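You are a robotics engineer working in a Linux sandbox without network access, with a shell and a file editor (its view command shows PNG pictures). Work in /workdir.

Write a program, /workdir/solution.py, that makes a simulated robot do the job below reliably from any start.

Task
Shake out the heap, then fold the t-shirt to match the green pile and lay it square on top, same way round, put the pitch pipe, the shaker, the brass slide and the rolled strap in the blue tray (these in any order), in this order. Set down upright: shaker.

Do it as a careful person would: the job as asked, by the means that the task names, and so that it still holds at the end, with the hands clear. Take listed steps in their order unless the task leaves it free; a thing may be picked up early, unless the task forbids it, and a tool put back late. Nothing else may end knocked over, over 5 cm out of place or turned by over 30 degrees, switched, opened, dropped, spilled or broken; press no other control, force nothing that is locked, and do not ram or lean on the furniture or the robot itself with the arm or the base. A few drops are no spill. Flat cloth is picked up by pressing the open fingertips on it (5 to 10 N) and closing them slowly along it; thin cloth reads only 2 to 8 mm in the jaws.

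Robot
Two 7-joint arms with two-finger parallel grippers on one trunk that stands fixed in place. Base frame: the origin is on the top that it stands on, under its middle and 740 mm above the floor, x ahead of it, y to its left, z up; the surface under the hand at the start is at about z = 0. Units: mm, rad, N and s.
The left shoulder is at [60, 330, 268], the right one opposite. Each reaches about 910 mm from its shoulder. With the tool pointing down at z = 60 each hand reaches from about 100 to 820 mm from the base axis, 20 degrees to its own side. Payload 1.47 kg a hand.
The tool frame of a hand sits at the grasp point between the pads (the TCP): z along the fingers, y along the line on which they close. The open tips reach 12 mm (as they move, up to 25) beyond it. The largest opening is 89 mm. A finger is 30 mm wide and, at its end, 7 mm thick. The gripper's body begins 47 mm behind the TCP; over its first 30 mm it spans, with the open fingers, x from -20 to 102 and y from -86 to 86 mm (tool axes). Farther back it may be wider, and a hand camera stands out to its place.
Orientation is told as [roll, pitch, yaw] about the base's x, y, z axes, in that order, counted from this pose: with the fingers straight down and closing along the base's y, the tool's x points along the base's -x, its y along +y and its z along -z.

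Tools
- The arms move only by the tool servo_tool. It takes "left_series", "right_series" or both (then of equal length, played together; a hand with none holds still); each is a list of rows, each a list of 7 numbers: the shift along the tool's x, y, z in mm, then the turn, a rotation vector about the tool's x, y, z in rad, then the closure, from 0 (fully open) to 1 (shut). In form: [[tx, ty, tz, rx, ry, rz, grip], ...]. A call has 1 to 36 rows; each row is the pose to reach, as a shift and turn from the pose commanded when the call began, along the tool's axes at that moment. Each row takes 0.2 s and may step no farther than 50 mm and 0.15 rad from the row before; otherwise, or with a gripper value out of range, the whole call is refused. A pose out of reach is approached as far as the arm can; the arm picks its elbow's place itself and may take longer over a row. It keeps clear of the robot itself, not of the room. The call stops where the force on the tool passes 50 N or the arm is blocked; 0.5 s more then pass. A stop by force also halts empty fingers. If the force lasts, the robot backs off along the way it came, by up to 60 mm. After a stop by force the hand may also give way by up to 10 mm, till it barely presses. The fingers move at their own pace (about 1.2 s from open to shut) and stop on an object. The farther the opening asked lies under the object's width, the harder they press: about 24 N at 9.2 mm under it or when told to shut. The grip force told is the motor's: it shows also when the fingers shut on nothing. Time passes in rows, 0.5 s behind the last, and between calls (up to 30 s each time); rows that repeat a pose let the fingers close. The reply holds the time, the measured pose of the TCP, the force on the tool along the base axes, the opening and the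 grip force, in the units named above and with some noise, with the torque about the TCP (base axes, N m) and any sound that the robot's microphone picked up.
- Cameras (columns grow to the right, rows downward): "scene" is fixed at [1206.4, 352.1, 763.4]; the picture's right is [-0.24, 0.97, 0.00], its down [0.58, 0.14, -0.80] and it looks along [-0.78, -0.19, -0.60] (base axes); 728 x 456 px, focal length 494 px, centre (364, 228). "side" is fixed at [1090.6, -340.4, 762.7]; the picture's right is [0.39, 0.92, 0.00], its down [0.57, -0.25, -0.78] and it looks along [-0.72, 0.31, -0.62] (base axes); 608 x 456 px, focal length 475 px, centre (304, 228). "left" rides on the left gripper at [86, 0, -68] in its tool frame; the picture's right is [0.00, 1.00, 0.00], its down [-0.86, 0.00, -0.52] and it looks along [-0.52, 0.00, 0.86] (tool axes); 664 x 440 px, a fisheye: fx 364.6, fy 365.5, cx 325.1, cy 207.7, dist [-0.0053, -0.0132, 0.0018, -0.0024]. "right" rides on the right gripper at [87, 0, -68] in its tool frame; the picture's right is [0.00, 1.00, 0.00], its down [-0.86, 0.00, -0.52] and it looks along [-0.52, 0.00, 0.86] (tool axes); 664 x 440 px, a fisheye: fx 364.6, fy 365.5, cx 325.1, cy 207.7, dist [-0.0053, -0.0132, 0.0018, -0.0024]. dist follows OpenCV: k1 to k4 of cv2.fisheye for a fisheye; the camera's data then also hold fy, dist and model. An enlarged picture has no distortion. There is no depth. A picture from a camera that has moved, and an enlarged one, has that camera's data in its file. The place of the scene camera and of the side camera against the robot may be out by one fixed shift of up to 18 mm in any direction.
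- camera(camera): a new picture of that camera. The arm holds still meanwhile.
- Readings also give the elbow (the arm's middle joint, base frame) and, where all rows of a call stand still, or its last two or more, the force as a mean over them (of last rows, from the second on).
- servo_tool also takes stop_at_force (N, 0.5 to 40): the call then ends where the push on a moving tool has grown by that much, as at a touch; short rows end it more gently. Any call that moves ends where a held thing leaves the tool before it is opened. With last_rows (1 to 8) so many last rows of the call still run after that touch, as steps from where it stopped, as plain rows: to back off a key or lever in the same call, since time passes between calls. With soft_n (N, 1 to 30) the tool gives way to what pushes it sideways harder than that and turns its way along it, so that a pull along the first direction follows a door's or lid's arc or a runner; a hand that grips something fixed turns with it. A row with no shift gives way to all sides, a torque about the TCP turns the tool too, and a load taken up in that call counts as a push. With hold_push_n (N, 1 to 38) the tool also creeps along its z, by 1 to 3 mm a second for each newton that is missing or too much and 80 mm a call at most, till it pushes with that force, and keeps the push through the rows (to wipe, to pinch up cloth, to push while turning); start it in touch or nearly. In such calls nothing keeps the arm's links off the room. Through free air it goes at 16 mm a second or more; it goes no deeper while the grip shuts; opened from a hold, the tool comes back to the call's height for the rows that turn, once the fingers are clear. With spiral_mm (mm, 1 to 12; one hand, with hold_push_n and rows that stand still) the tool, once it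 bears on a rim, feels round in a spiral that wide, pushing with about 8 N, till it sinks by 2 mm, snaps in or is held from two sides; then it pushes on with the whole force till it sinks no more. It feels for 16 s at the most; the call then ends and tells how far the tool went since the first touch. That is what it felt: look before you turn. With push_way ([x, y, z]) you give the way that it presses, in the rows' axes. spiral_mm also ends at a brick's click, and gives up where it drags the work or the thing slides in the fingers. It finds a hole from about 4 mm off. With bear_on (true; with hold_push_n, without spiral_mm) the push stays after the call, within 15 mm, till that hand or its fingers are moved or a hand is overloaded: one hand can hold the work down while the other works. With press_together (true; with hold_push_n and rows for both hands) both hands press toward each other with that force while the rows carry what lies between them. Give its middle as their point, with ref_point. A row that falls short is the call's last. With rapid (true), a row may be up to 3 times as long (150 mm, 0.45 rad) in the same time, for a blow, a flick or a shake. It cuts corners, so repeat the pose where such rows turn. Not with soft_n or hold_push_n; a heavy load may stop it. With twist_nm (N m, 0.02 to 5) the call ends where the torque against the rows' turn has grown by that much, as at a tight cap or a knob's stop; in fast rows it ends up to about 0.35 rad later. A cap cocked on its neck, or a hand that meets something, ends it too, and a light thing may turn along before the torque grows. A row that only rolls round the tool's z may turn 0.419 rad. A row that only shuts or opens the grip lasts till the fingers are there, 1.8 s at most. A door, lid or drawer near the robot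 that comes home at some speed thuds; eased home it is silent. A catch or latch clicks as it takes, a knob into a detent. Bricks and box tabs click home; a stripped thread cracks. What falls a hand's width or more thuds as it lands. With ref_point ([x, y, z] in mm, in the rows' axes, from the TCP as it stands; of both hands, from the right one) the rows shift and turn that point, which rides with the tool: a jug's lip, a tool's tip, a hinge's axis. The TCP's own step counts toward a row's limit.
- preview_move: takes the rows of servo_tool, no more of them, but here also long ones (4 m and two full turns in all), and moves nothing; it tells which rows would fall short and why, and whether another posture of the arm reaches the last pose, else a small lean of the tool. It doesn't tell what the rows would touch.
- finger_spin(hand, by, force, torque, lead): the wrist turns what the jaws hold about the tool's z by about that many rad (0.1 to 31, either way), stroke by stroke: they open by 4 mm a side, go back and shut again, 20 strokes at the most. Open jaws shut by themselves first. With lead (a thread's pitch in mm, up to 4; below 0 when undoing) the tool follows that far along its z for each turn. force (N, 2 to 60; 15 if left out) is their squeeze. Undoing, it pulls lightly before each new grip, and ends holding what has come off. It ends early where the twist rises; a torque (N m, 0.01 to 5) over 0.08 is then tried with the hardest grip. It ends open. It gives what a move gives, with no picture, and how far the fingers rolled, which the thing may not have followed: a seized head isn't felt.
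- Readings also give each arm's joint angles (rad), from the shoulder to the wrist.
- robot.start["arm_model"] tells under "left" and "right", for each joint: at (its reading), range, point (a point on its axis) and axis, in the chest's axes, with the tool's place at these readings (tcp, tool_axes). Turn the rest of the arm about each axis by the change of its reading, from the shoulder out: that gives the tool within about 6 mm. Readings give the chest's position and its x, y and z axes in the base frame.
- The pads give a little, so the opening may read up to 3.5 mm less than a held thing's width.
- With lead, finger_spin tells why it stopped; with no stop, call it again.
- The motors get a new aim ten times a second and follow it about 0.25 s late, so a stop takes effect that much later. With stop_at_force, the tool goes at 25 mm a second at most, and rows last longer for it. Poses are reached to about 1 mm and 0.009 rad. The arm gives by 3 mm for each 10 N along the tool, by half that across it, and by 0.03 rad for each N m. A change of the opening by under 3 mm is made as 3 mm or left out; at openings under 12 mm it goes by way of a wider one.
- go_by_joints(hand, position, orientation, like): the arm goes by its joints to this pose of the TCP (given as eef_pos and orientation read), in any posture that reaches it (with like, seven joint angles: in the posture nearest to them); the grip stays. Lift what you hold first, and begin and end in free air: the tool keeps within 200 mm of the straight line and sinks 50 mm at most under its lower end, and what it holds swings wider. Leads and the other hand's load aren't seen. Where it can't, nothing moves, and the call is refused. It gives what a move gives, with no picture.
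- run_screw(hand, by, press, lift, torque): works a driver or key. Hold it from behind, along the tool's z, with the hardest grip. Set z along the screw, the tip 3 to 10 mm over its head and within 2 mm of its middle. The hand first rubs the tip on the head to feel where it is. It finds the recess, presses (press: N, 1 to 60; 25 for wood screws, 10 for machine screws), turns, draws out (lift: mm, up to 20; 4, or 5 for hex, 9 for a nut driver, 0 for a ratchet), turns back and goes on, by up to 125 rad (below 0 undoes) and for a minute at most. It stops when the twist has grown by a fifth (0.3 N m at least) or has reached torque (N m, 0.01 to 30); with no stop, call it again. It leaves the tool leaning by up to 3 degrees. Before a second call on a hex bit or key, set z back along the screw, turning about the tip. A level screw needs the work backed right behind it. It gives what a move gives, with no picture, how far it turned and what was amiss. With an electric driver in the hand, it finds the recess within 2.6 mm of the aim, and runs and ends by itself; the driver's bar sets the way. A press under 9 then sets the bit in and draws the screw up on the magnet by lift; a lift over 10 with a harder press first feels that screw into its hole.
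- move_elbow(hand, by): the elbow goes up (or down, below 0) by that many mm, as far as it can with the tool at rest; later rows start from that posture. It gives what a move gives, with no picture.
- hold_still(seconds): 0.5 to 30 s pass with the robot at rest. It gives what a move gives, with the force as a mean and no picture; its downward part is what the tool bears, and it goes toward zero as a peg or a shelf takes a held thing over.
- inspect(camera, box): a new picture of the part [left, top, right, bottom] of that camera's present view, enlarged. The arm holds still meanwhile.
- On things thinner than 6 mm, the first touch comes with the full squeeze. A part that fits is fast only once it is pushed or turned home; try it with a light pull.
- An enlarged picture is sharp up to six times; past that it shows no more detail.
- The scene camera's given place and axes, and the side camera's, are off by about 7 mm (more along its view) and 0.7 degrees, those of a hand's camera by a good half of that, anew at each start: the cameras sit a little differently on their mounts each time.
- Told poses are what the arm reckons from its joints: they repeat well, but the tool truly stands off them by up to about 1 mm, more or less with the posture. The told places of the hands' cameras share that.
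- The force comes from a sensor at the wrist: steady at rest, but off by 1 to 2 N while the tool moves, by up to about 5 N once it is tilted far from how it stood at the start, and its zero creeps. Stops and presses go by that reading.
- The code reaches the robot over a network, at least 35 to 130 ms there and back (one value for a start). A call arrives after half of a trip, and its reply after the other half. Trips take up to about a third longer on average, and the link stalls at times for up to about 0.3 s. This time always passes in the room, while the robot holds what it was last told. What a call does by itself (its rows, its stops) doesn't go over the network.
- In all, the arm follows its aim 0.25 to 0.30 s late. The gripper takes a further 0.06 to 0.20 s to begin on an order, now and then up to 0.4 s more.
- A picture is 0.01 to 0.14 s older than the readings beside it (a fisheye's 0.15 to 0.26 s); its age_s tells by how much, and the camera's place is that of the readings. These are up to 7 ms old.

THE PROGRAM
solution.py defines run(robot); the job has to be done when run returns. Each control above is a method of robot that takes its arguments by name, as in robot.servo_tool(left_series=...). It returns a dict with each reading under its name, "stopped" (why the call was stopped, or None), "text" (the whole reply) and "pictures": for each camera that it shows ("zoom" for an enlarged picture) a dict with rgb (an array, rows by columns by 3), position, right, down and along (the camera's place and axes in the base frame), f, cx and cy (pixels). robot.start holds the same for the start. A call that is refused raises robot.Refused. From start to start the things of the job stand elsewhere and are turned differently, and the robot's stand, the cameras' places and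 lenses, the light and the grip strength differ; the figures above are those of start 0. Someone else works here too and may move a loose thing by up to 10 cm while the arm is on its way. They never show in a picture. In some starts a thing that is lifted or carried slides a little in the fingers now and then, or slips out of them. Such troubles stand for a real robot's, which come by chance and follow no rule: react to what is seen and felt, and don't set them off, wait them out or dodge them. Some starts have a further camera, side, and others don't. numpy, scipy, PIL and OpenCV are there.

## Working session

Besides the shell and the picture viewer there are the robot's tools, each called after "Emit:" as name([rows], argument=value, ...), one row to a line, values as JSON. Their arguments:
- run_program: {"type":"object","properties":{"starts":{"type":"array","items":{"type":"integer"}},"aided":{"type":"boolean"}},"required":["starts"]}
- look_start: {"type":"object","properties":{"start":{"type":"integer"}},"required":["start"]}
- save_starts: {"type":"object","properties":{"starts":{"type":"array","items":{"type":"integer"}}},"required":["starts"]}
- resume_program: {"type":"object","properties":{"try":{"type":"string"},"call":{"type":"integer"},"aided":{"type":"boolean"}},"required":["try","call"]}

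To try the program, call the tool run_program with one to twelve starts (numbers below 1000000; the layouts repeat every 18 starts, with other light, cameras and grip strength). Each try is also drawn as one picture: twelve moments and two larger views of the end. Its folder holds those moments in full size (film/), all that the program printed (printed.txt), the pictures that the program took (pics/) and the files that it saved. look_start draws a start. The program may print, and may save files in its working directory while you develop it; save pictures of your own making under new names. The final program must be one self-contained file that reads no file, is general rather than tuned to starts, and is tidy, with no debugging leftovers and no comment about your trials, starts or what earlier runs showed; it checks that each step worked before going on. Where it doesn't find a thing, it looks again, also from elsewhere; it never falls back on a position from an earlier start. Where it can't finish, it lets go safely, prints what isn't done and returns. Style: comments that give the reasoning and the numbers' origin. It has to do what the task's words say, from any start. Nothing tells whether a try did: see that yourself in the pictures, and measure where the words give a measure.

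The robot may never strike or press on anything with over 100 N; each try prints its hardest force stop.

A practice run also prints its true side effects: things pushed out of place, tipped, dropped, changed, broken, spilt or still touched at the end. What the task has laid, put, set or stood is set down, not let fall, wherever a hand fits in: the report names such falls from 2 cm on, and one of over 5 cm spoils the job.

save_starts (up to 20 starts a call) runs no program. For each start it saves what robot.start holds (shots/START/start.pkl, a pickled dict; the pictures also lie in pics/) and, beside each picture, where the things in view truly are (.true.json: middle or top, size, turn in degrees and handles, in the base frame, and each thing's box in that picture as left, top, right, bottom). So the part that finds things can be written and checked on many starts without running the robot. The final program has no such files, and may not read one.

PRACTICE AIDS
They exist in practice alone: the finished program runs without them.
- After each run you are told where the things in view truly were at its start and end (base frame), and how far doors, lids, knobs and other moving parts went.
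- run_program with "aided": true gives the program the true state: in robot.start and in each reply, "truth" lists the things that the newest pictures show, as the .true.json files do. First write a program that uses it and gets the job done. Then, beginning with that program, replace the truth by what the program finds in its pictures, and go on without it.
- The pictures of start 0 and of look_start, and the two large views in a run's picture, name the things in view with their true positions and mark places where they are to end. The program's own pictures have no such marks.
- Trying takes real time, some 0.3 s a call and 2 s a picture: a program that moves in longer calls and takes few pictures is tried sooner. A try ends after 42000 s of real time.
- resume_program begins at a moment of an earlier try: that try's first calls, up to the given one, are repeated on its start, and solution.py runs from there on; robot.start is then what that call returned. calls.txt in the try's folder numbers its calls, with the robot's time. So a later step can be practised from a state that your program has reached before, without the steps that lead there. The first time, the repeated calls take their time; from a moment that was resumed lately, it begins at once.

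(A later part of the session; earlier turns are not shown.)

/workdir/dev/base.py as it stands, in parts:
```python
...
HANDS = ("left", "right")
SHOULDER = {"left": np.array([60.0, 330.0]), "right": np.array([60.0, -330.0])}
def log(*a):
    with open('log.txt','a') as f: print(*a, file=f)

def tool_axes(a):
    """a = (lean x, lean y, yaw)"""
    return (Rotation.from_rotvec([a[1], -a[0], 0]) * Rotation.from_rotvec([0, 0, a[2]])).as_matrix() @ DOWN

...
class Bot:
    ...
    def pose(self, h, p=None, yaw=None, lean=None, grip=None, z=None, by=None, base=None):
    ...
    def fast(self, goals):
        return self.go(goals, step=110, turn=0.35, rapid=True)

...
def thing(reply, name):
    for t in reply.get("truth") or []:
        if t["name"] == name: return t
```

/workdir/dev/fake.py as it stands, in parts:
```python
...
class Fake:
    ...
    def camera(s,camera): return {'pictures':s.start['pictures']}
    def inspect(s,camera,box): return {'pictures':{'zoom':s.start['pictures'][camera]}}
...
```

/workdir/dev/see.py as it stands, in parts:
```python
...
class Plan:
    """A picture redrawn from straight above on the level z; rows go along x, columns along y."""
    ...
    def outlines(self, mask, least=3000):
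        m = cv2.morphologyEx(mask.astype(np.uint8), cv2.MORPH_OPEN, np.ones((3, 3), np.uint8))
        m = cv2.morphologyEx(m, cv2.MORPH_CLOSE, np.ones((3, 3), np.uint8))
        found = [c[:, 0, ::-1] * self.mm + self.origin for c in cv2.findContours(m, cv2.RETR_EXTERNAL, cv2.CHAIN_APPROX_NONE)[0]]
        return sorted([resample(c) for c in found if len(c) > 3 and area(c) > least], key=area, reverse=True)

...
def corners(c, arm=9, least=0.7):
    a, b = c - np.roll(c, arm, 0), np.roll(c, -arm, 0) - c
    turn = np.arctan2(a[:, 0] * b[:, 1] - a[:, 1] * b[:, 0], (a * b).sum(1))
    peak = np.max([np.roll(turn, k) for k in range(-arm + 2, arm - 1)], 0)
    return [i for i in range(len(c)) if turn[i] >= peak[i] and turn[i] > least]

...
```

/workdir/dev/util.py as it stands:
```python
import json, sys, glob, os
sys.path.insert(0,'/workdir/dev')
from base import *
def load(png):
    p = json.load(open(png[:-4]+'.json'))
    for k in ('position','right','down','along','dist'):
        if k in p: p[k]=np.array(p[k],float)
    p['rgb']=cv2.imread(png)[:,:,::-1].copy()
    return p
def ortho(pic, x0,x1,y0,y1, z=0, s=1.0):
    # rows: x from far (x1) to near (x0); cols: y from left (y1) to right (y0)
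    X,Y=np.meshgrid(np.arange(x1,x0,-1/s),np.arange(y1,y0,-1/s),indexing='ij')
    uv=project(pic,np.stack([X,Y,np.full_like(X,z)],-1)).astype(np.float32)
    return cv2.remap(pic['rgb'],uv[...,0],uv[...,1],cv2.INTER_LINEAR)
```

View /workdir/viz/m1.png

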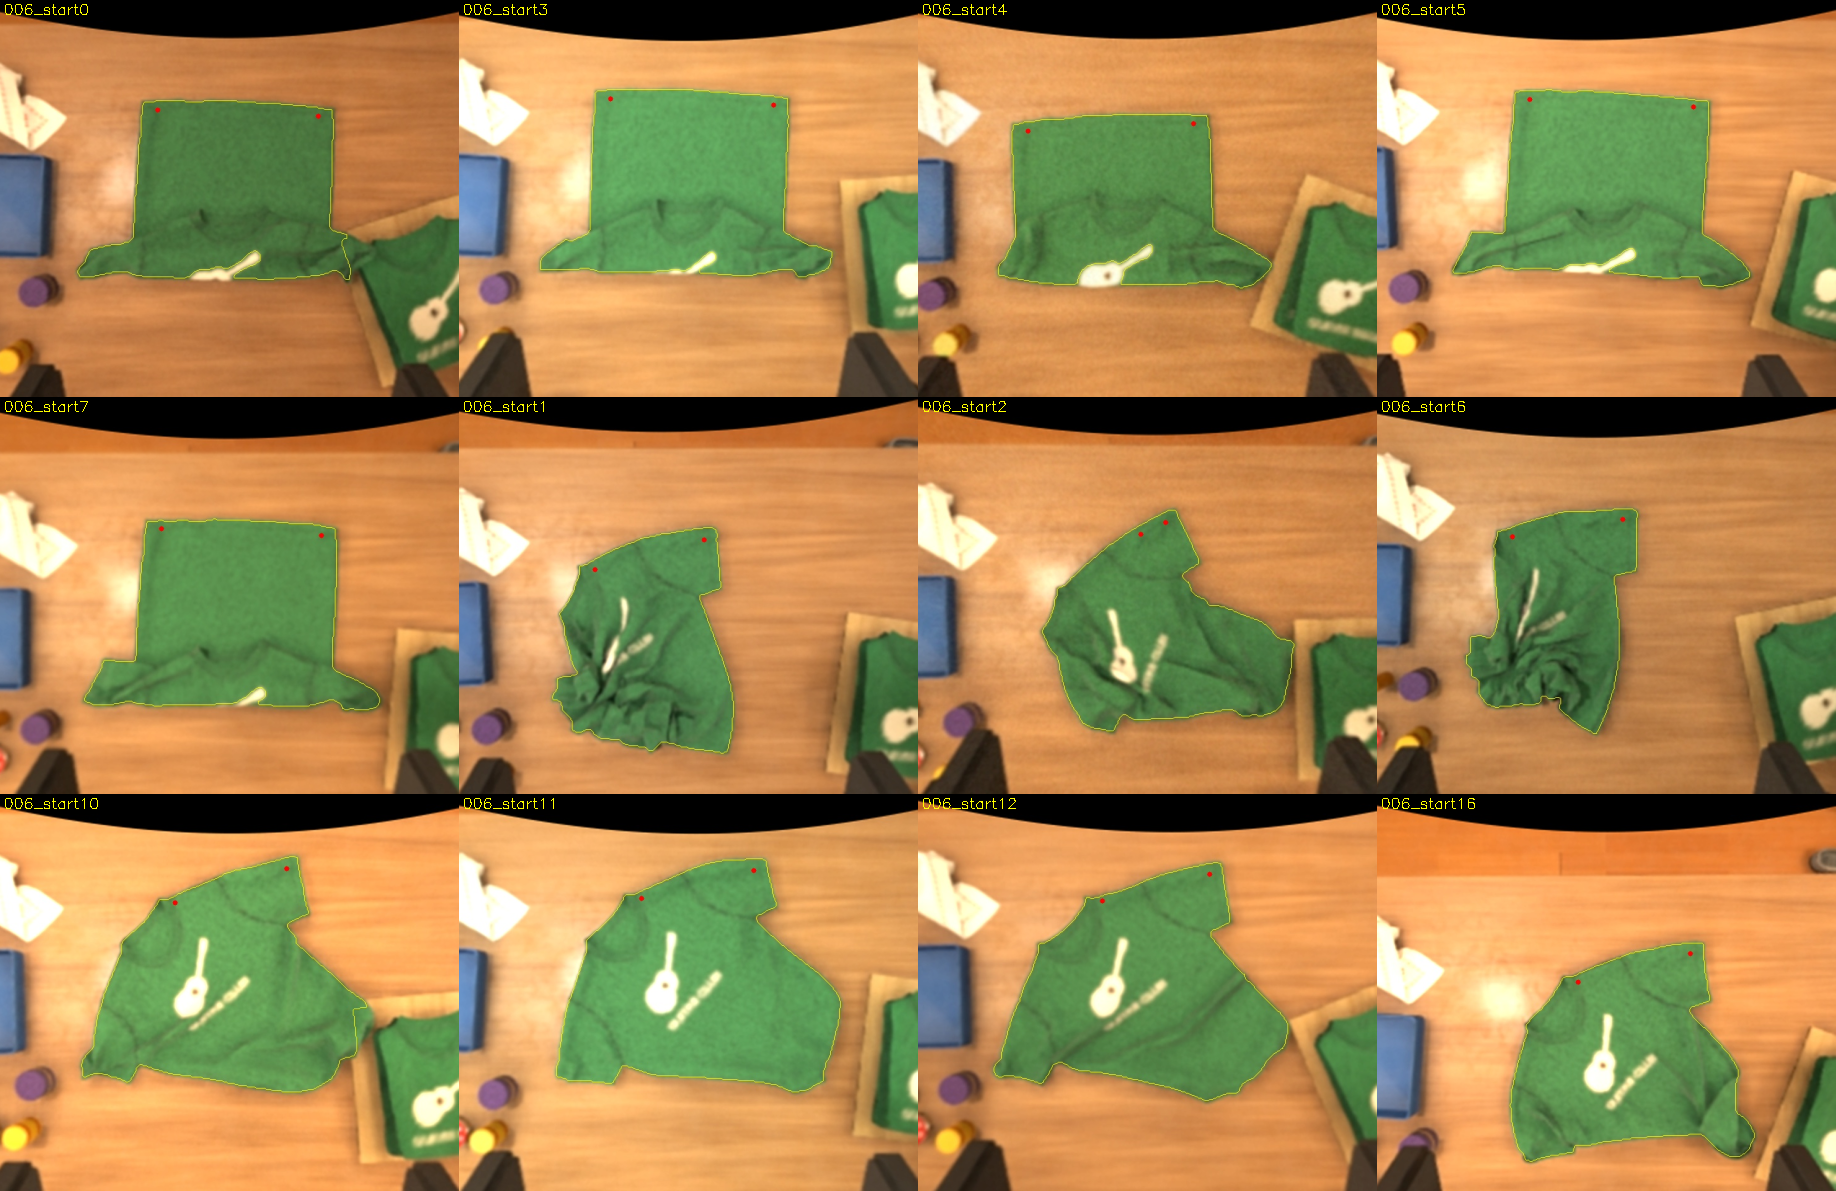

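```bash
cd /workdir && cat > dev/t1.py <<'E'
import sys; sys.path.insert(0,'/workdir/dev')
from util import *
exec(open('/workdir/dev/see.py').read())
import glob
out=[]
for n,k in ((0,0),(4,0),(12,0),(12,1),(16,1),(11,1)):
    fs=sorted(glob.glob(f'/workdir/runs/006_start{n}/pics/0*_right.png'))
    ps=[load(f) for f in fs]
    ps=[p for p in ps if abs(p['position'][2]-420)<8]
    p=ps[k]; plan=Plan(p); c=[c for c in plan.outlines(plan.green) if c.mean(0)[0]>440][0]
    m=c.mean(0)
    im=ortho(p,m[0]-150,m[0]+150,m[1]-170,m[1]+170,4,1.85).astype(np.float32)
    im=np.clip(im*170/np.median(im[200:350,250:400,1])-30,0,255).astype(np.uint8)[:,:,::-1].copy()
    for i in corners(c): cv2.circle(im,(int((m[1]+170-c[i][1])*1.85),int((m[0]+150-c[i][0])*1.85)),3,(0,0,255),-1)
    cv2.putText(im,f'{n} {k}',(3,14),0,0.5,(0,0,0),2); out.append(im[:550,:625])
cv2.imwrite('/workdir/viz/m1.png',np.vstack([np.hstack(out[:3]),np.hstack(out[3:])]))
E
python3 dev/t1.py
```

```text
(no output)
```

View /workdir/viz/m1.png

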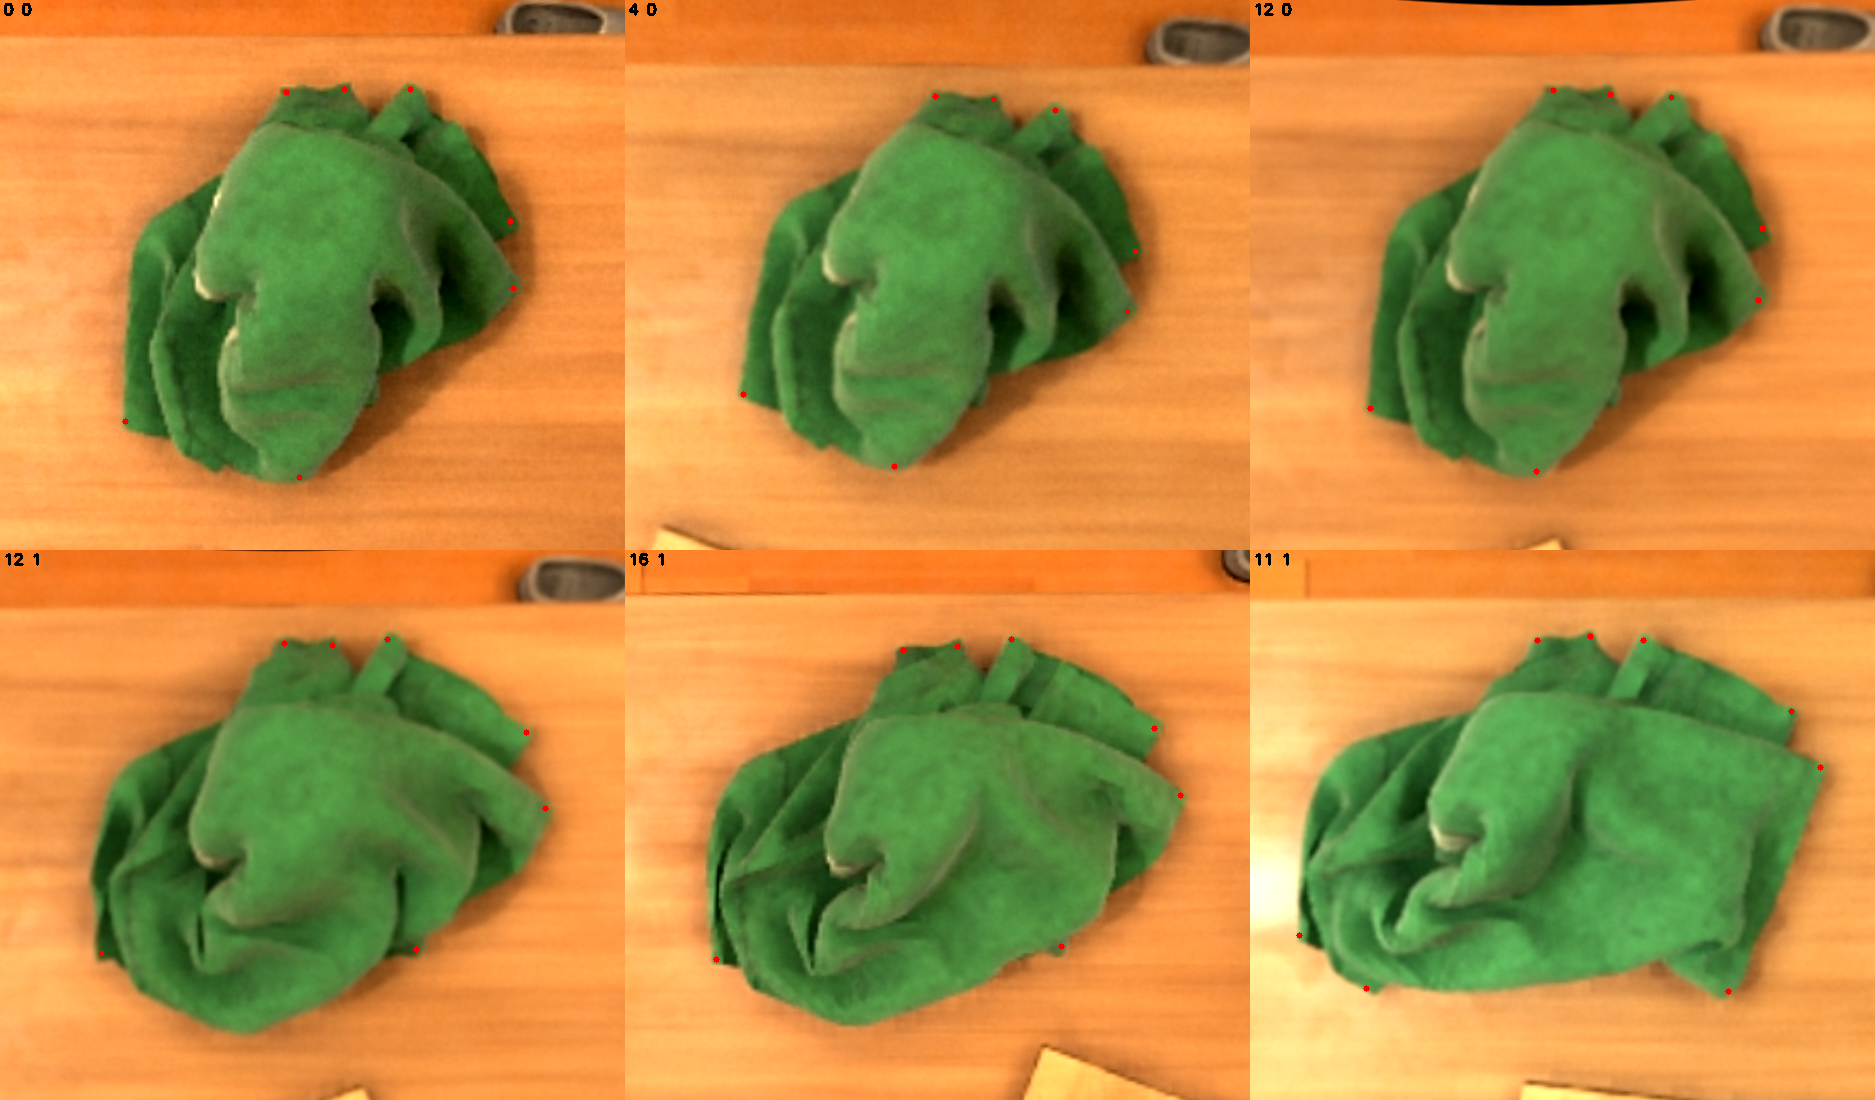

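```bash
cd /workdir && cat > dev/e5p.py <<'E'
import os,re
SIDE = {'left': 1, 'right': -1}
def other(h): return 'left' if h == 'right' else 'right'
def prev(b,h,poses):
    a=b.aim[h]; R=tool_axes(a[3:6])
    rows=[[float(v) for v in [*(R.T@(p[:3]-a[:3])),*Rotation.from_matrix(R.T@tool_axes(p[3:6])).as_rotvec(),p[6]]] for p in poses]
    try: r=b.robot.preview_move(**{h+'_series':rows})
    except b.robot.Refused as e: return {'text':'REFUSED '+str(e)}
    return r
def via(b,h,a):
    hi=a.copy(); hi[2]+=130
    return [b.aim[h]+(hi-b.aim[h])*k for k in (.34,.67,1)]+[a]
def run(robot):
    b=Bot(robot); n=int(re.search(r'start(\d+)',os.getcwd()).group(1))
    home={h:b.pose(h,p=[400,SIDE[h]*380,300],yaw=np.pi,lean=[0,0],grip=0) for h in HANDS}
    b.fast({h:[home[h]]*2 for h in HANDS})
    first=True
    def short(r):
        t=r['text']
        m=re.findall(r'(meet the [a-z\' ]+|joint[a-z0-9 ]*|reach)[^;]*; short by ([0-9.]+)',t)
        return 'ok' if 'short' not in t and 'REF' not in t else (m[-1][0].replace('meet the ','')[:7]+m[-1][1] if m else t[:60])
    if n in (0,3):
        h='right'
        for z in ((85,27) if n==0 else (260,)):
          for yaw in (np.pi/2,-np.pi/2,np.pi):
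            for lx,ly in ((0,0),(-.3,0),(-.6,0),(0,.4),(0,-.4)):
              out=[]
              for x in (160,180,200,220,240,260,280):
                a=b.pose(h,p=[x,-330,z],yaw=yaw,lean=[lx,ly],grip=.7)
                r=prev(b,h,via(b,h,a))
                if first or (x==160 and lx==0 and ly==0): log({k:v for k,v in r.items() if k!='truth'}); first=False
                out.append(short(r))
              log(z,round(yaw,1),lx,ly,out)
        return
    for name in ('pitch pipe','shaker','brass slide','rolled strap'):
        t=thing(robot.start,name); c=np.array(t['centre']); log(name,c,t['size'],'r',round(np.linalg.norm(c[:2]-SHOULDER['left'])))
        for h in HANDS:
            for l in (0,.35):
                out=[]
                for yaw in np.arange(8)*np.pi/4:
                    cam=-np.array([np.cos(yaw),np.sin(yaw)])
                    a=b.pose(h,p=[*c[:2],30],yaw=yaw,grip=1-(t['size'][0]+16)/89)
                    a[3:5]=l*cam*np.sign(cam@(SHOULDER['left']-c[:2] if h=='left' else c[:2]-SHOULDER[h]))
                    out.append(short(prev(b,h,via(b,h,a))))
                log(' ',h,l,out)
    for p in ([250,None,420],):
        y=np.mean([thing(robot.start,k)['centre'][1] for k in ('pitch pipe','shaker')])
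        b.fast({'left':[b.pose('left',p=[300,y,330],yaw=np.pi,lean=[0.15,0])]*2})
        robot.camera(camera='left'); robot.inspect(camera='left',box=[170,0,480,310])
E
cat dev/base.py dev/e5p.py > solution.py
```

```text
(no output)
```

Emit:
run_program(starts=[0,3,1,16,2], aided=true)

```text
start 0: the program ran to its end; ended at 14 s after 211 calls; force stops 0; side effects: none; picture: runs/009_start0/film.png
truly, at the start (base frame, mm): green t-shirt middle [620.0, -365.0, 34.0], its own corners (two of the hem, then the upper outer ends) [[551.0, -367.0, 2.0], [607.0, -366.0, 1.0], [652.0, -457.0, 1.0], [558.0, -285.0, 5.0]], the middle of its top edge [712.0, -367.0, 2.0], 21% lying open; pitch pipe middle [236.0, 471.0, 9.0], turned -90.0 degrees; lesson box top [454.0, 429.0, 4.0], turned -92.0 degrees; shaker middle [219.0, 401.0, 26.0], turned -100.0 degrees; brass slide middle [298.0, 468.0, 25.0], turned -85.0 degrees; rolled strap middle [320.0, 366.0, 20.0], turned -90.0 degrees; folded green t-shirt middle [318.0, -247.0, 39.0], turned -71.0 degrees; folded green t-shirt middle [316.0, -242.0, 18.0], turned -74.0 degrees; shirt board middle [314.0, -245.0, 4.0], turned -73.0 degrees
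truly, at the end (base frame, mm): green t-shirt middle [620.0, -365.0, 34.0], its own corners (two of the hem, then the upper outer ends) [[551.0, -367.0, 2.0], [607.0, -366.0, 1.0], [652.0, -457.0, 1.0], [558.0, -285.0, 5.0]], the middle of its top edge [712.0, -367.0, 2.0], 21% lying open; pitch pipe middle [236.0, 471.0, 9.0], turned -90.0 degrees; lesson box top [454.0, 429.0, 4.0], turned -92.0 degrees; shaker middle [219.0, 401.0, 26.0], turned -100.0 degrees; brass slide middle [298.0, 468.0, 25.0], turned -85.0 degrees; rolled strap middle [320.0, 366.0, 20.0], turned -90.0 degrees; blue tray middle [454.0, 429.0, 18.0], turned -92.0 degrees; folded green t-shirt middle [318.0, -247.0, 39.0], turned -71.0 degrees; folded green t-shirt middle [316.0, -242.0, 18.0], turned -74.0 degrees; shirt board middle [314.0, -245.0, 4.0], turned -73.0 degrees; napkin middle [632.0, 462.0, 18.0], its own corners [[656.0, 571.0, 1.0], [612.0, 489.0, 2.0], [596.0, 330.0, 1.0], [684.0, 439.0, 1.0]], 26% lying open

start 3: the program ran to its end; ended at 12 s after 106 calls; force stops 0; side effects: none; picture: runs/009_start3/film.png
truly, at the start (base frame, mm): green t-shirt middle [639.0, -255.0, 34.0], its own corners (two of the hem, then the upper outer ends) [[570.0, -251.0, 2.0], [625.0, -255.0, 1.0], [662.0, -350.0, 1.0], [584.0, -170.0, 5.0]], the middle of its top edge [730.0, -265.0, 2.0], 21% lying open; pitch pipe middle [240.0, 508.0, 9.0], turned -89.0 degrees; lesson box top [446.0, 490.0, 4.0], turned -94.0 degrees; shaker middle [228.0, 420.0, 26.0], turned -106.0 degrees; brass slide middle [314.0, 516.0, 25.0], turned -103.0 degrees; rolled strap middle [313.0, 421.0, 20.0], turned -98.0 degrees; folded green t-shirt middle [363.0, -249.0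, 39.0], turned -85.0 degrees; folded green t-shirt middle [363.0, -243.0, 18.0], turned -87.0 degrees; shirt board middle [360.0, -246.0, 4.0], turned -86.0 degrees
truly, at the end (base frame, mm): green t-shirt middle [639.0, -255.0, 34.0], its own corners (two of the hem, then the upper outer ends) [[570.0, -251.0, 2.0], [625.0, -255.0, 1.0], [662.0, -350.0, 1.0], [584.0, -170.0, 5.0]], the middle of its top edge [730.0, -265.0, 2.0], 21% lying open; pitch pipe middle [240.0, 508.0, 9.0], turned -89.0 degrees; lesson box top [446.0, 490.0, 4.0], turned -94.0 degrees; shaker middle [228.0, 420.0, 26.0], turned -106.0 degrees; brass slide middle [314.0, 516.0, 25.0], turned -103.0 degrees; rolled strap middle [313.0, 421.0, 20.0], turned -98.0 degrees; folded green t-shirt middle [363.0, -249.0, 39.0], turned -85.0 degrees; blue tray middle [446.0, 490.0, 18.0], turned -94.0 degrees; folded green t-shirt middle [363.0, -243.0, 18.0], turned -87.0 degrees; shirt board middle [360.0, -246.0, 4.0], turned -86.0 degrees; napkin middle [632.0, 512.0, 18.0], its own corners [[656.0, 621.0, 1.0], [612.0, 539.0, 2.0], [596.0, 380.0, 1.0], [684.0, 489.0, 1.0]], 26% lying open

start 1: the program ran to its end; ended at 18 s after 132 calls; force stops 0; side effects: none; picture: runs/009_start1/film.png
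truly, at the start (base frame, mm): green t-shirt middle [577.0, -372.0, 34.0], its own corners (two of the hem, then the upper outer ends) [[508.0, -367.0, 2.0], [563.0, -372.0, 1.0], [598.0, -468.0, 1.0], [524.0, -286.0, 5.0]], the middle of its top edge [667.0, -385.0, 2.0], 21% lying open; pitch pipe middle [184.0, 424.0, 9.0], turned -102.0 degrees; lesson box top [398.0, 416.0, 4.0], turned -87.0 degrees; shaker middle [175.0, 321.0, 26.0], turned -107.0 degrees; brass slide middle [259.0, 407.0, 25.0], turned -60.0 degrees; rolled strap middle [256.0, 332.0, 20.0], turned -99.0 degrees
truly, at the end (base frame, mm): green t-shirt middle [577.0, -372.0, 34.0], its own corners (two of the hem, then the upper outer ends) [[508.0, -367.0, 2.0], [563.0, -372.0, 1.0], [598.0, -468.0, 1.0], [524.0, -286.0, 5.0]], the middle of its top edge [667.0, -385.0, 2.0], 21% lying open; pitch pipe middle [184.0, 424.0, 9.0], turned -102.0 degrees; lesson box top [398.0, 416.0, 4.0], turned -87.0 degrees; shaker middle [175.0, 321.0, 26.0], turned -107.0 degrees; brass slide middle [259.0, 407.0, 25.0], turned -60.0 degrees; rolled strap middle [256.0, 332.0, 20.0], turned -99.0 degrees; folded green t-shirt middle [289.0, -328.0, 39.0], turned -97.0 degrees; folded green t-shirt middle [288.0, -330.0, 18.0], turned -100.0 degrees; shirt board middle [287.0, -324.0, 4.0], turned -98.0 degrees; blue tray middle [398.0, 416.0, 18.0], turned -87.0 degrees; napkin middle [582.0, 412.0, 18.0], its own corners [[606.0, 521.0, 1.0], [562.0, 439.0, 2.0], [546.0, 280.0, 1.0], [634.0, 389.0, 1.0]], 26% lying open

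start 16: the program ran to its end; ended at 14 s after 132 calls; force stops 0; side effects: none; picture: runs/009_start16/film.png
truly, at the start (base frame, mm): green t-shirt middle [524.0, -496.0, 34.0], its own corners (two of the hem, then the upper outer ends) [[455.0, -494.0, 2.0], [511.0, -496.0, 1.0], [550.0, -591.0, 1.0], [467.0, -413.0, 5.0]], the middle of its top edge [616.0, -504.0, 2.0], 21% lying open; pitch pipe middle [135.0, 216.0, 9.0], turned -98.0 degrees; lesson box top [347.0, 190.0, 4.0], turned -94.0 degrees; shaker middle [149.0, 149.0, 26.0], turned -82.0 degrees; brass slide middle [220.0, 204.0, 25.0], turned -91.0 degrees; rolled strap middle [218.0, 113.0, 20.0], turned -82.0 degrees; blue tray middle [347.0, 190.0, 18.0], turned -94.0 degrees; napkin middle [532.0, 212.0, 18.0], its own corners [[556.0, 321.0, 1.0], [512.0, 239.0, 2.0], [496.0, 80.0, 1.0], [584.0, 189.0, 1.0]], 26% lying open
truly, at the end (base frame, mm): green t-shirt middle [524.0, -496.0, 34.0], its own corners (two of the hem, then the upper outer ends) [[455.0, -494.0, 2.0], [511.0, -496.0, 1.0], [550.0, -591.0, 1.0], [467.0, -413.0, 5.0]], the middle of its top edge [616.0, -504.0, 2.0], 21% lying open; pitch pipe middle [135.0, 216.0, 9.0], turned -98.0 degrees; lesson box top [347.0, 190.0, 4.0], turned -94.0 degrees; shaker middle [149.0, 149.0, 26.0], turned -82.0 degrees; brass slide middle [220.0, 204.0, 25.0], turned -91.0 degrees; rolled strap middle [218.0, 113.0, 20.0], turned -82.0 degrees; blue tray middle [347.0, 190.0, 18.0], turned -94.0 degrees; folded green t-shirt middle [243.0, -573.0, 39.0], turned -110.0 degrees; folded green t-shirt middle [241.0, -566.0, 18.0], turned -113.0 degrees; shirt board middle [241.0, -569.0, 4.0],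 turned -111.0 degrees; napkin middle [532.0, 212.0, 18.0], its own corners [[556.0, 321.0, 1.0], [512.0, 239.0, 2.0], [496.0, 80.0, 1.0], [584.0, 189.0, 1.0]], 26% lying open

start 2: the program ran to its end; ended at 15 s after 132 calls; force stops 0; side effects: none; picture: runs/009_start2/film.png
truly, at the start (base frame, mm): green t-shirt middle [562.0, -426.0, 34.0], its own corners (two of the hem, then the upper outer ends) [[493.0, -426.0, 2.0], [549.0, -427.0, 1.0], [590.0, -520.0, 1.0], [504.0, -344.0, 5.0]], the middle of its top edge [654.0, -432.0, 2.0], 21% lying open; pitch pipe middle [190.0, 268.0, 9.0], turned -87.0 degrees; lesson box top [400.0, 269.0, 4.0], turned -88.0 degrees; shaker middle [174.0, 188.0, 26.0], turned -91.0 degrees; brass slide middle [271.0, 268.0, 25.0], turned -67.0 degrees; rolled strap middle [254.0, 175.0, 20.0], turned -98.0 degrees; blue tray middle [400.0, 269.0, 18.0], turned -88.0 degrees; napkin middle [582.0, 262.0, 18.0], its own corners [[606.0, 371.0, 1.0], [562.0, 289.0, 2.0], [546.0, 130.0, 1.0], [634.0, 239.0, 1.0]], 26% lying open
truly, at the end (base frame, mm): green t-shirt middle [562.0, -426.0, 34.0], its own corners (two of the hem, then the upper outer ends) [[493.0, -426.0, 2.0], [549.0, -427.0, 1.0], [590.0, -520.0, 1.0], [504.0, -344.0, 5.0]], the middle of its top edge [654.0, -432.0, 2.0], 21% lying open; pitch pipe middle [190.0, 268.0, 9.0], turned -87.0 degrees; lesson box top [400.0, 269.0, 4.0], turned -88.0 degrees; shaker middle [174.0, 188.0, 26.0], turned -91.0 degrees; brass slide middle [271.0, 268.0, 25.0], turned -67.0 degrees; rolled strap middle [254.0, 175.0, 20.0], turned -98.0 degrees; folded green t-shirt middle [291.0, -470.0, 39.0], turned -87.0 degrees;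 folded green t-shirt middle [291.0, -466.0, 18.0], turned -90.0 degrees; shirt board middle [289.0, -468.0, 4.0], turned -88.0 degrees; blue tray middle [400.0, 269.0, 18.0], turned -88.0 degrees; napkin middle [582.0, 262.0, 18.0], its own corners [[606.0, 371.0, 1.0], [562.0, 289.0, 2.0], [546.0, 130.0, 1.0], [634.0, 239.0, 1.0]], 26% lying open
```

```bash
cd /workdir; for n in 0 3 1 16 2; do echo == $n; cut -c1-700 runs/009_start$n/log.txt | sed "s/'//g"; done
```

```text
== 0
  t=2.7 dt=2.7 wall=13 n=10 {rapid: True} l:[400.1, 379.9, 300.4] e=0 F[-0.1, -0.7, 0.4] w=88.9 r:[399.8, -379.8, 300.5] e=1 F[-0.1, 0.3, -0.1] w=88.9
{stopped: None, text: "right hand would fall short: row 3, 4 (row 3: the arm would meet the robots body; short by 45.0 mm and 0.262 rad; no clear posture reaches the last pose from here)", right hand would fall short: "row 3, 4 (row 3: the arm would meet the robots body; short by 45.0 mm and 0.262 rad; no clear posture reaches the last pose from here)", pictures: {}}
85 1.6 0 0 ["robots45.0", "robots27.0", "robots9.0", ok, ok, ok, ok]
85 1.6 -0.3 0 ["robots23.0", "robots9.0", ok, ok, ok, ok, ok]
85 1.6 -0.6 0 ["robots17.0", "robots64.0", ok, ok, ok, ok, ok]
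85 1.6 0 0.4 ["robots41.0", "robots25.0", "robots7.0", ok, ok, ok, ok]
85 1.6 0 -0.4 ["robots46.0", "robots29.0", "robots17.0", ok, ok, ok, ok]
{stopped: None, text: "right hand would fall short: row 3, 4 (row 3: the arm would meet the robots body; short by 50.0 mm and 0.297 rad; no clear posture reaches the last pose from here)", right hand would fall short: "row 3, 4 (row 3: the arm would meet the robots body; short by 50.0 mm and 0.297 rad; no clear posture reaches the last pose from here)", pictures: {}}
85 -1.6 0 0 ["robots50.0", "robots35.0", "robots19.0", ok, ok, ok, ok]
85 -1.6 -0.3 0 ["robots32.0", "robots14.0", ok, ok, ok, ok, ok]
85 -1.6 -0.6 0 ["robots25.0", "robots64.0", ok, ok, ok, ok, ok]
85 -1.6 0 0.4 ["robots52.0", "robots36.0", "robots18.0", ok, ok, ok, ok]
85 -1.6 0 -0.4 ["robots47.0", "robots29.0", "robots12.0", ok, ok, ok, ok]
{stopped: None, text: "right hand would fall short: row 3, 4 (row 3: the arm would meet the robots body; short by 16.0 mm and 0.0 rad; no clear posture reaches the last pose from here; it does with the tool turned by [0.0, 0.262, 0.0] rad about the base axes)", right hand would fall short: "row 3, 4 (row 3: the arm would meet the robots body; short by 16.0 mm and 0.0 rad; no clear posture reaches the last pose from here; it does with the tool turned by [0.0, 0.262, 0.0] rad about the base axes)", pictures: {}}
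85 3.1 0 0 ["robots16.0", "robots126.0", joint 212.0, ok, ok, ok, ok]
85 3.1 -0.3 0 [ok, ok, ok, ok, ok, ok, ok]
85 3.1 -0.6 0 [ok, ok, ok, ok, ok, ok, ok]
85 3.1 0 0.4 ["robots15.0", "robots37.0", ok, ok, ok, ok, ok]
85 3.1 0 -0.4 ["robots11.0", "robots60.0", ok, ok, ok, ok, ok]
{stopped: None, text: "right hand would fall short: row 3, 4 (row 3: the arm would meet the robots body; short by 56.0 mm and 0.314 rad; no clear posture reaches the last pose from here)", right hand would fall short: "row 3, 4 (row 3: the arm would meet the robots body; short by 56.0 mm and 0.314 rad; no clear posture reaches the last pose from here)", pictures: {}}
27 1.6 0 0 ["robots56.0", "robots29.0", "robots7.0", joint 240.0, ok, ok, ok]
27 1.6 -0.3 0 ["robots35.0", "robots8.0", "robots51.0", ok, ok, ok, ok]
27 1.6 -0.6 0 ["robots24.0", "robots122.0", ok, ok, ok, ok, ok]
27 1.6 0 0.4 ["robots40.0", "robots22.0", "robots5.0", "robots16.0", ok, ok, ok]
27 1.6 0 -0.4 ["robots60.0", "robots32.0", "robots7.0", "robots16.0", ok, ok, ok]
{stopped: None, text: "right hand would fall short: row 3, 4 (row 3: the arm would meet the robots body; short by 59.0 mm and 0.332 rad; no clear posture reaches the last pose from here)", right hand would fall short: "row 3, 4 (row 3: the arm would meet the robots body; short by 59.0 mm and 0.332 rad; no clear posture reaches the last pose from here)", pictures: {}}
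27 -1.6 0 0 ["robots59.0", "robots39.0", "robots9.0", joint 240.0, ok, ok, ok]
27 -1.6 -0.3 0 ["robots44.0", "robots21.0", "robots51.0", ok, ok, ok, ok]
27 -1.6 -0.6 0 ["robots26.0", "robots121.0", ok, ok, ok, ok, ok]
27 -1.6 0 0.4 ["robots64.0", "robots41.0", "robots6.0", "robots16.0", ok, ok, ok]
27 -1.6 0 -0.4 ["robots44.0", "robots26.0", "robots7.0", "robots16.0", ok, ok, ok]
{stopped: None, text: "right hand would fall short: row 3, 4 (row 3: the arm would meet the robots body; short by 31.0 mm and 0.0 rad; no clear posture reaches the last pose from here; it does with the tool turned by [-0.367, 0.367, 0.0] rad about the base axes)", right hand would fall short: "row 3, 4 (row 3: the arm would meet the robots body; short by 31.0 mm and 0.0 rad; no clear posture reaches the last pose from here; it does with the tool turned by [-0.367, 0.367, 0.0] rad about the base axes)", pictures: {}}
27 3.1 0 0 ["robots31.0", "robots7.0", joint 272.0, joint 240.0, ok, ok, ok]
27 3.1 -0.3 0 ["robots46.0", ok, ok, ok, ok, ok, ok]
27 3.1 -0.6 0 [ok, ok, ok, ok, ok, ok, ok]
27 3.1 0 0.4 ["robots25.0", "robots92.0", "robots30.0", ok, ok, ok, ok]
27 3.1 0 -0.4 ["robots27.0", "robots114.0", "robots22.0", ok, ok, ok, ok]
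== 3
  t=3.4 dt=3.4 wall=16 n=10 {rapid: True} l:[400.0, 379.9, 299.7] e=0 F[0.1, 0.1, -0.2] w=88.8 r:[400.4, -379.8, 299.9] e=0 F[0.1, -0.2, -0.2] w=88.8
{stopped: None, text: "right hand would fall short: row 4 (row 4: the arm would meet the robots body; short by 64.0 mm and 0.0 rad; no clear posture reaches the last pose from here)", right hand would fall short: "row 4 (row 4: the arm would meet the robots body; short by 64.0 mm and 0.0 rad; no clear posture reaches the last pose from here)", pictures: {}}
260 1.6 0 0 ["robots64.0", "robots41.0", ok, ok, ok, ok, ok]
260 1.6 -0.3 0 ["robots47.0", "robots22.0", ok, ok, ok, ok, ok]
260 1.6 -0.6 0 ["robots28.0", ok, ok, ok, ok, ok, ok]
260 1.6 0 0.4 ["robots61.0", "robots43.0", ok, ok, ok, ok, ok]
260 1.6 0 -0.4 ["robots61.0", "robots27.0", ok, ok, ok, ok, ok]
{stopped: None, text: "right hand would fall short: row 4 (row 4: the arm would meet the robots body; short by 69.0 mm and 0.0 rad; no clear posture reaches the last pose from here)", right hand would fall short: "row 4 (row 4: the arm would meet the robots body; short by 69.0 mm and 0.0 rad; no clear posture reaches the last pose from here)", pictures: {}}
260 -1.6 0 0 ["robots69.0", "robots31.0", ok, ok, ok, ok, ok]
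260 -1.6 -0.3 0 ["robots54.0", "robots11.0", ok, ok, ok, ok, ok]
260 -1.6 -0.6 0 ["robots38.0", ok, ok, ok, ok, ok, ok]
260 -1.6 0 0.4 ["robots73.0", "robots32.0", ok, ok, ok, ok, ok]
260 -1.6 0 -0.4 ["robots72.0", "robots33.0", ok, ok, ok, ok, ok]
{stopped: None, text: every row is in reach, every row is in reach: , pictures: {}}
260 3.1 0 0 [ok, ok, ok, ok, ok, ok, ok]
260 3.1 -0.3 0 [ok, ok, ok, ok, ok, ok, ok]
260 3.1 -0.6 0 [ok, ok, ok, ok, ok, ok, ok]
260 3.1 0 0.4 [ok, ok, ok, ok, ok, ok, ok]
260 3.1 0 -0.4 [ok, ok, ok, ok, ok, ok, ok]
== 1
  t=2.8 dt=2.8 wall=12 n=10 {rapid: True} l:[399.6, 380.1, 299.1] e=1 F[0.3, 0.1, 0.1] w=88.8 r:[399.5, -380.0, 299.7] e=1 F[0.0, 0.2, 0.0] w=88.8
pitch pipe [184. 424.   9.] [52.0, 52.0, 17.0] r 156
  left 0 [joint 477.0, "robots19.0", joint 244.0, "robots76.0", joint 244.0, joint 244.0, joint 244.0, "robots76.0"]
  left 0.35 [ok, ok, ok, "robots11.0", ok, ok, ok, "robots11.0"]
  right 0 [other a190.0, other a86.0, other a179.0, right hand would fall short: row 3, 4 (row 3: the arm is str, right hand would fall short: row 3, 4 (row 3: the arm is str, right hand would fall short: row 3, 4 (row 3: the arm is str, other a166.0, other a183.0]
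  right 0.35 [other a228.0, other a213.0, other a164.0, right hand would fall short: row 3, 4 (row 3: the arm is str, other a183.0, other a151.0, other a194.0, "robots11.0"]
shaker [175. 321.  26.] [36.0, 36.0, 52.0] r 115
  left 0 ["robots47.0", "robots10.0", "robots35.0", "robots8.0", "robots16.0", "robots22.0", "robots37.0", "robots8.0"]
  left 0.35 ["robots26.0", "robots10.0", "robots28.0", "robots72.0", ok, "robots7.0", "robots45.0", "robots6.0"]
  right 0 [other a175.0, other a98.0, other a108.0, other a94.0, other a101.0, other a74.0, other a144.0, other a88.0]
  right 0.35 [other a194.0, other a95.0, other a88.0, other a17.0, other a136.0, other a144.0, other a125.0, other a36.0]
brass slide [259. 407.  25.] [25.0, 24.0, 50.0] r 213
  left 0 [ok, ok, ok, ok, ok, ok, ok, ok]
  left 0.35 [ok, ok, ok, ok, ok, ok, ok, ok]
  right 0 [right hand would fall short: row 3, 4 (row 3: the arm is str, right hand would fall short: row 3, 4 (row 3: the arm is str, right hand would fall short: row 3, 4 (row 3: the arm is str, right hand would fall short: row 3, 4 (row 3: the arm is str, right hand would fall short: row 3, 4 (row 3: the arm is str, right hand would fall short: row 3, 4 (row 3: the arm is str, right hand would fall short: row 3, 4 (row 3: the arm is str, right hand would fall short: row 3, 4 (row 3: the arm is str]
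  right 0.35 [right hand would fall short: row 3, 4 (row 3: the arm is str, other a17.0, ok, right hand would fall short: row 3, 4 (row 3: the arm is str, right hand would fall short: row 3, 4 (row 3: the arm is str, ok, ok, other a17.0]
rolled strap [256. 332.  20.] [46.0, 46.0, 40.0] r 196
  left 0 [ok, ok, ok, ok, ok, ok, ok, ok]
  left 0.35 [ok, ok, ok, ok, ok, ok, ok, ok]
  right 0 [joint 739.0, joint 79.0, ok, ok, ok, ok, ok, ok]
  right 0.35 [other a48.0, other a11.0, ok, ok, other a43.0, ok, ok, ok]
  t=17.7 dt=14.9 wall=6 n=2 {rapid: True} l:[299.9, 372.4, 329.5] e=1 F[-0.1, -0.2, 0.2] w=88.8
== 16
  t=2.6 dt=2.6 wall=13 n=10 {rapid: True} l:[399.5, 380.2, 299.9] e=1 F[-0.3, -0.3, 0.0] w=88.7 r:[400.0, -379.4, 299.7] e=1 F[0.1, 0.4, -0.1] w=88.7
pitch pipe [135. 216.   9.] [52.0, 52.0, 17.0] r 136
  left 0 [joint 274.0, "robots33.0", joint 274.0, joint 274.0, joint 274.0, "robots42.0", "robots11.0", "robots39.0"]
  left 0.35 [ok, "robots15.0", ok, ok, ok, "robots72.0", ok, "robots9.0"]
  right 0 [other a75.0, other a30.0, other a18.0, other a19.0, other a18.0, other a41.0, other a28.0, other a69.0]
  right 0.35 [other a63.0, other a21.0, ok, ok, other a41.0, other a51.0, ok, other a31.0]
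shaker [149. 149.  26.] [36.0, 36.0, 52.0] r 202
  left 0 [ok, ok, ok, ok, ok, ok, ok, "robots74.0"]
  left 0.35 [ok, ok, ok, ok, ok, ok, ok, ok]
  right 0 ["robots29.0", "robots3.0", ok, ok, ok, ok, ok, other a19.0]
  right 0.35 ["robots32.0", "robots129.0", ok, ok, ok, ok, ok, ok]
brass slide [220. 204.  25.] [25.0, 24.0, 50.0] r 204
  left 0 [ok, ok, ok, ok, ok, ok, ok, "robots16.0"]
  left 0.35 [ok, ok, ok, ok, ok, ok, ok, ok]
  right 0 [ok, "robots122.0", ok, ok, ok, ok, ok, ok]
  right 0.35 [ok, "robots128.0", ok, ok, ok, ok, ok, ok]
rolled strap [218. 113.  20.] [46.0, 46.0, 40.0] r 268
  left 0 [ok, ok, ok, ok, ok, ok, ok, ok]
  left 0.35 [ok, ok, ok, ok, ok, ok, ok, ok]
  right 0 [ok, ok, ok, ok, ok, ok, ok, ok]
  right 0.35 [ok, ok, ok, ok, ok, ok, ok, ok]
  t=14.2 dt=11.6 wall=7 n=4 {rapid: True} l:[299.7, 182.6, 329.7] e=0 F[-0.1, 0.1, -0.2] w=88.7
== 2
  t=2.6 dt=2.6 wall=11 n=10 {rapid: True} l:[399.8, 380.3, 299.8] e=0 F[0.4, -0.2, -0.2] w=88.7 r:[399.1, -380.3, 299.4] e=1 F[-0.1, -0.4, 0.4] w=88.7
pitch pipe [190. 268.   9.] [52.0, 52.0, 17.0] r 144
  left 0 ["robots11.0", "robots88.0", joint 264.0, joint 264.0, joint 264.0, "robots98.0", joint 264.0, "robots18.0"]
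  left 0.35 [ok, "robots19.0", ok, ok, ok, "robots18.0", ok, ok]
  right 0 [other a45.0, "robots8.0", "robots18.0", ok, ok, other a122.0, "robots18.0", other a42.0]
  right 0.35 [other a37.0, "robots10.0", ok, ok, other a16.0, other a13.0, ok, ok]
shaker [174. 188.  26.] [36.0, 36.0, 52.0] r 182
  left 0 [ok, ok, ok, ok, ok, ok, joint 422.0, "robots76.0"]
  left 0.35 [ok, ok, ok, ok, ok, ok, ok, ok]
  right 0 ["robots32.0", "robots5.0", ok, ok, ok, ok, ok, other a6.0]
  right 0.35 ["robots37.0", "robots4.0", ok, ok, ok, ok, ok, ok]
brass slide [271. 268.  25.] [25.0, 24.0, 50.0] r 220
  left 0 [ok, ok, ok, ok, ok, ok, ok, ok]
  left 0.35 [ok, ok, ok, ok, ok, ok, ok, ok]
  right 0 [ok, "robots128.0", ok, ok, ok, ok, ok, ok]
  right 0.35 [ok, "robots128.0", ok, ok, ok, ok, ok, ok]
rolled strap [254. 175.  20.] [46.0, 46.0, 40.0] r 248
  left 0 [ok, ok, ok, ok, ok, ok, ok, ok]
  left 0.35 [ok, ok, ok, ok, ok, ok, ok, ok]
  right 0 [ok, ok, ok, ok, ok, ok, ok, ok]
  right 0.35 [ok, ok, ok, ok, ok, ok, ok, ok]
  t=15.0 dt=12.4 wall=6 n=3 {rapid: True} l:[299.1, 228.2, 329.8] e=1 F[0.5, 0.3, -0.1] w=88.7
```

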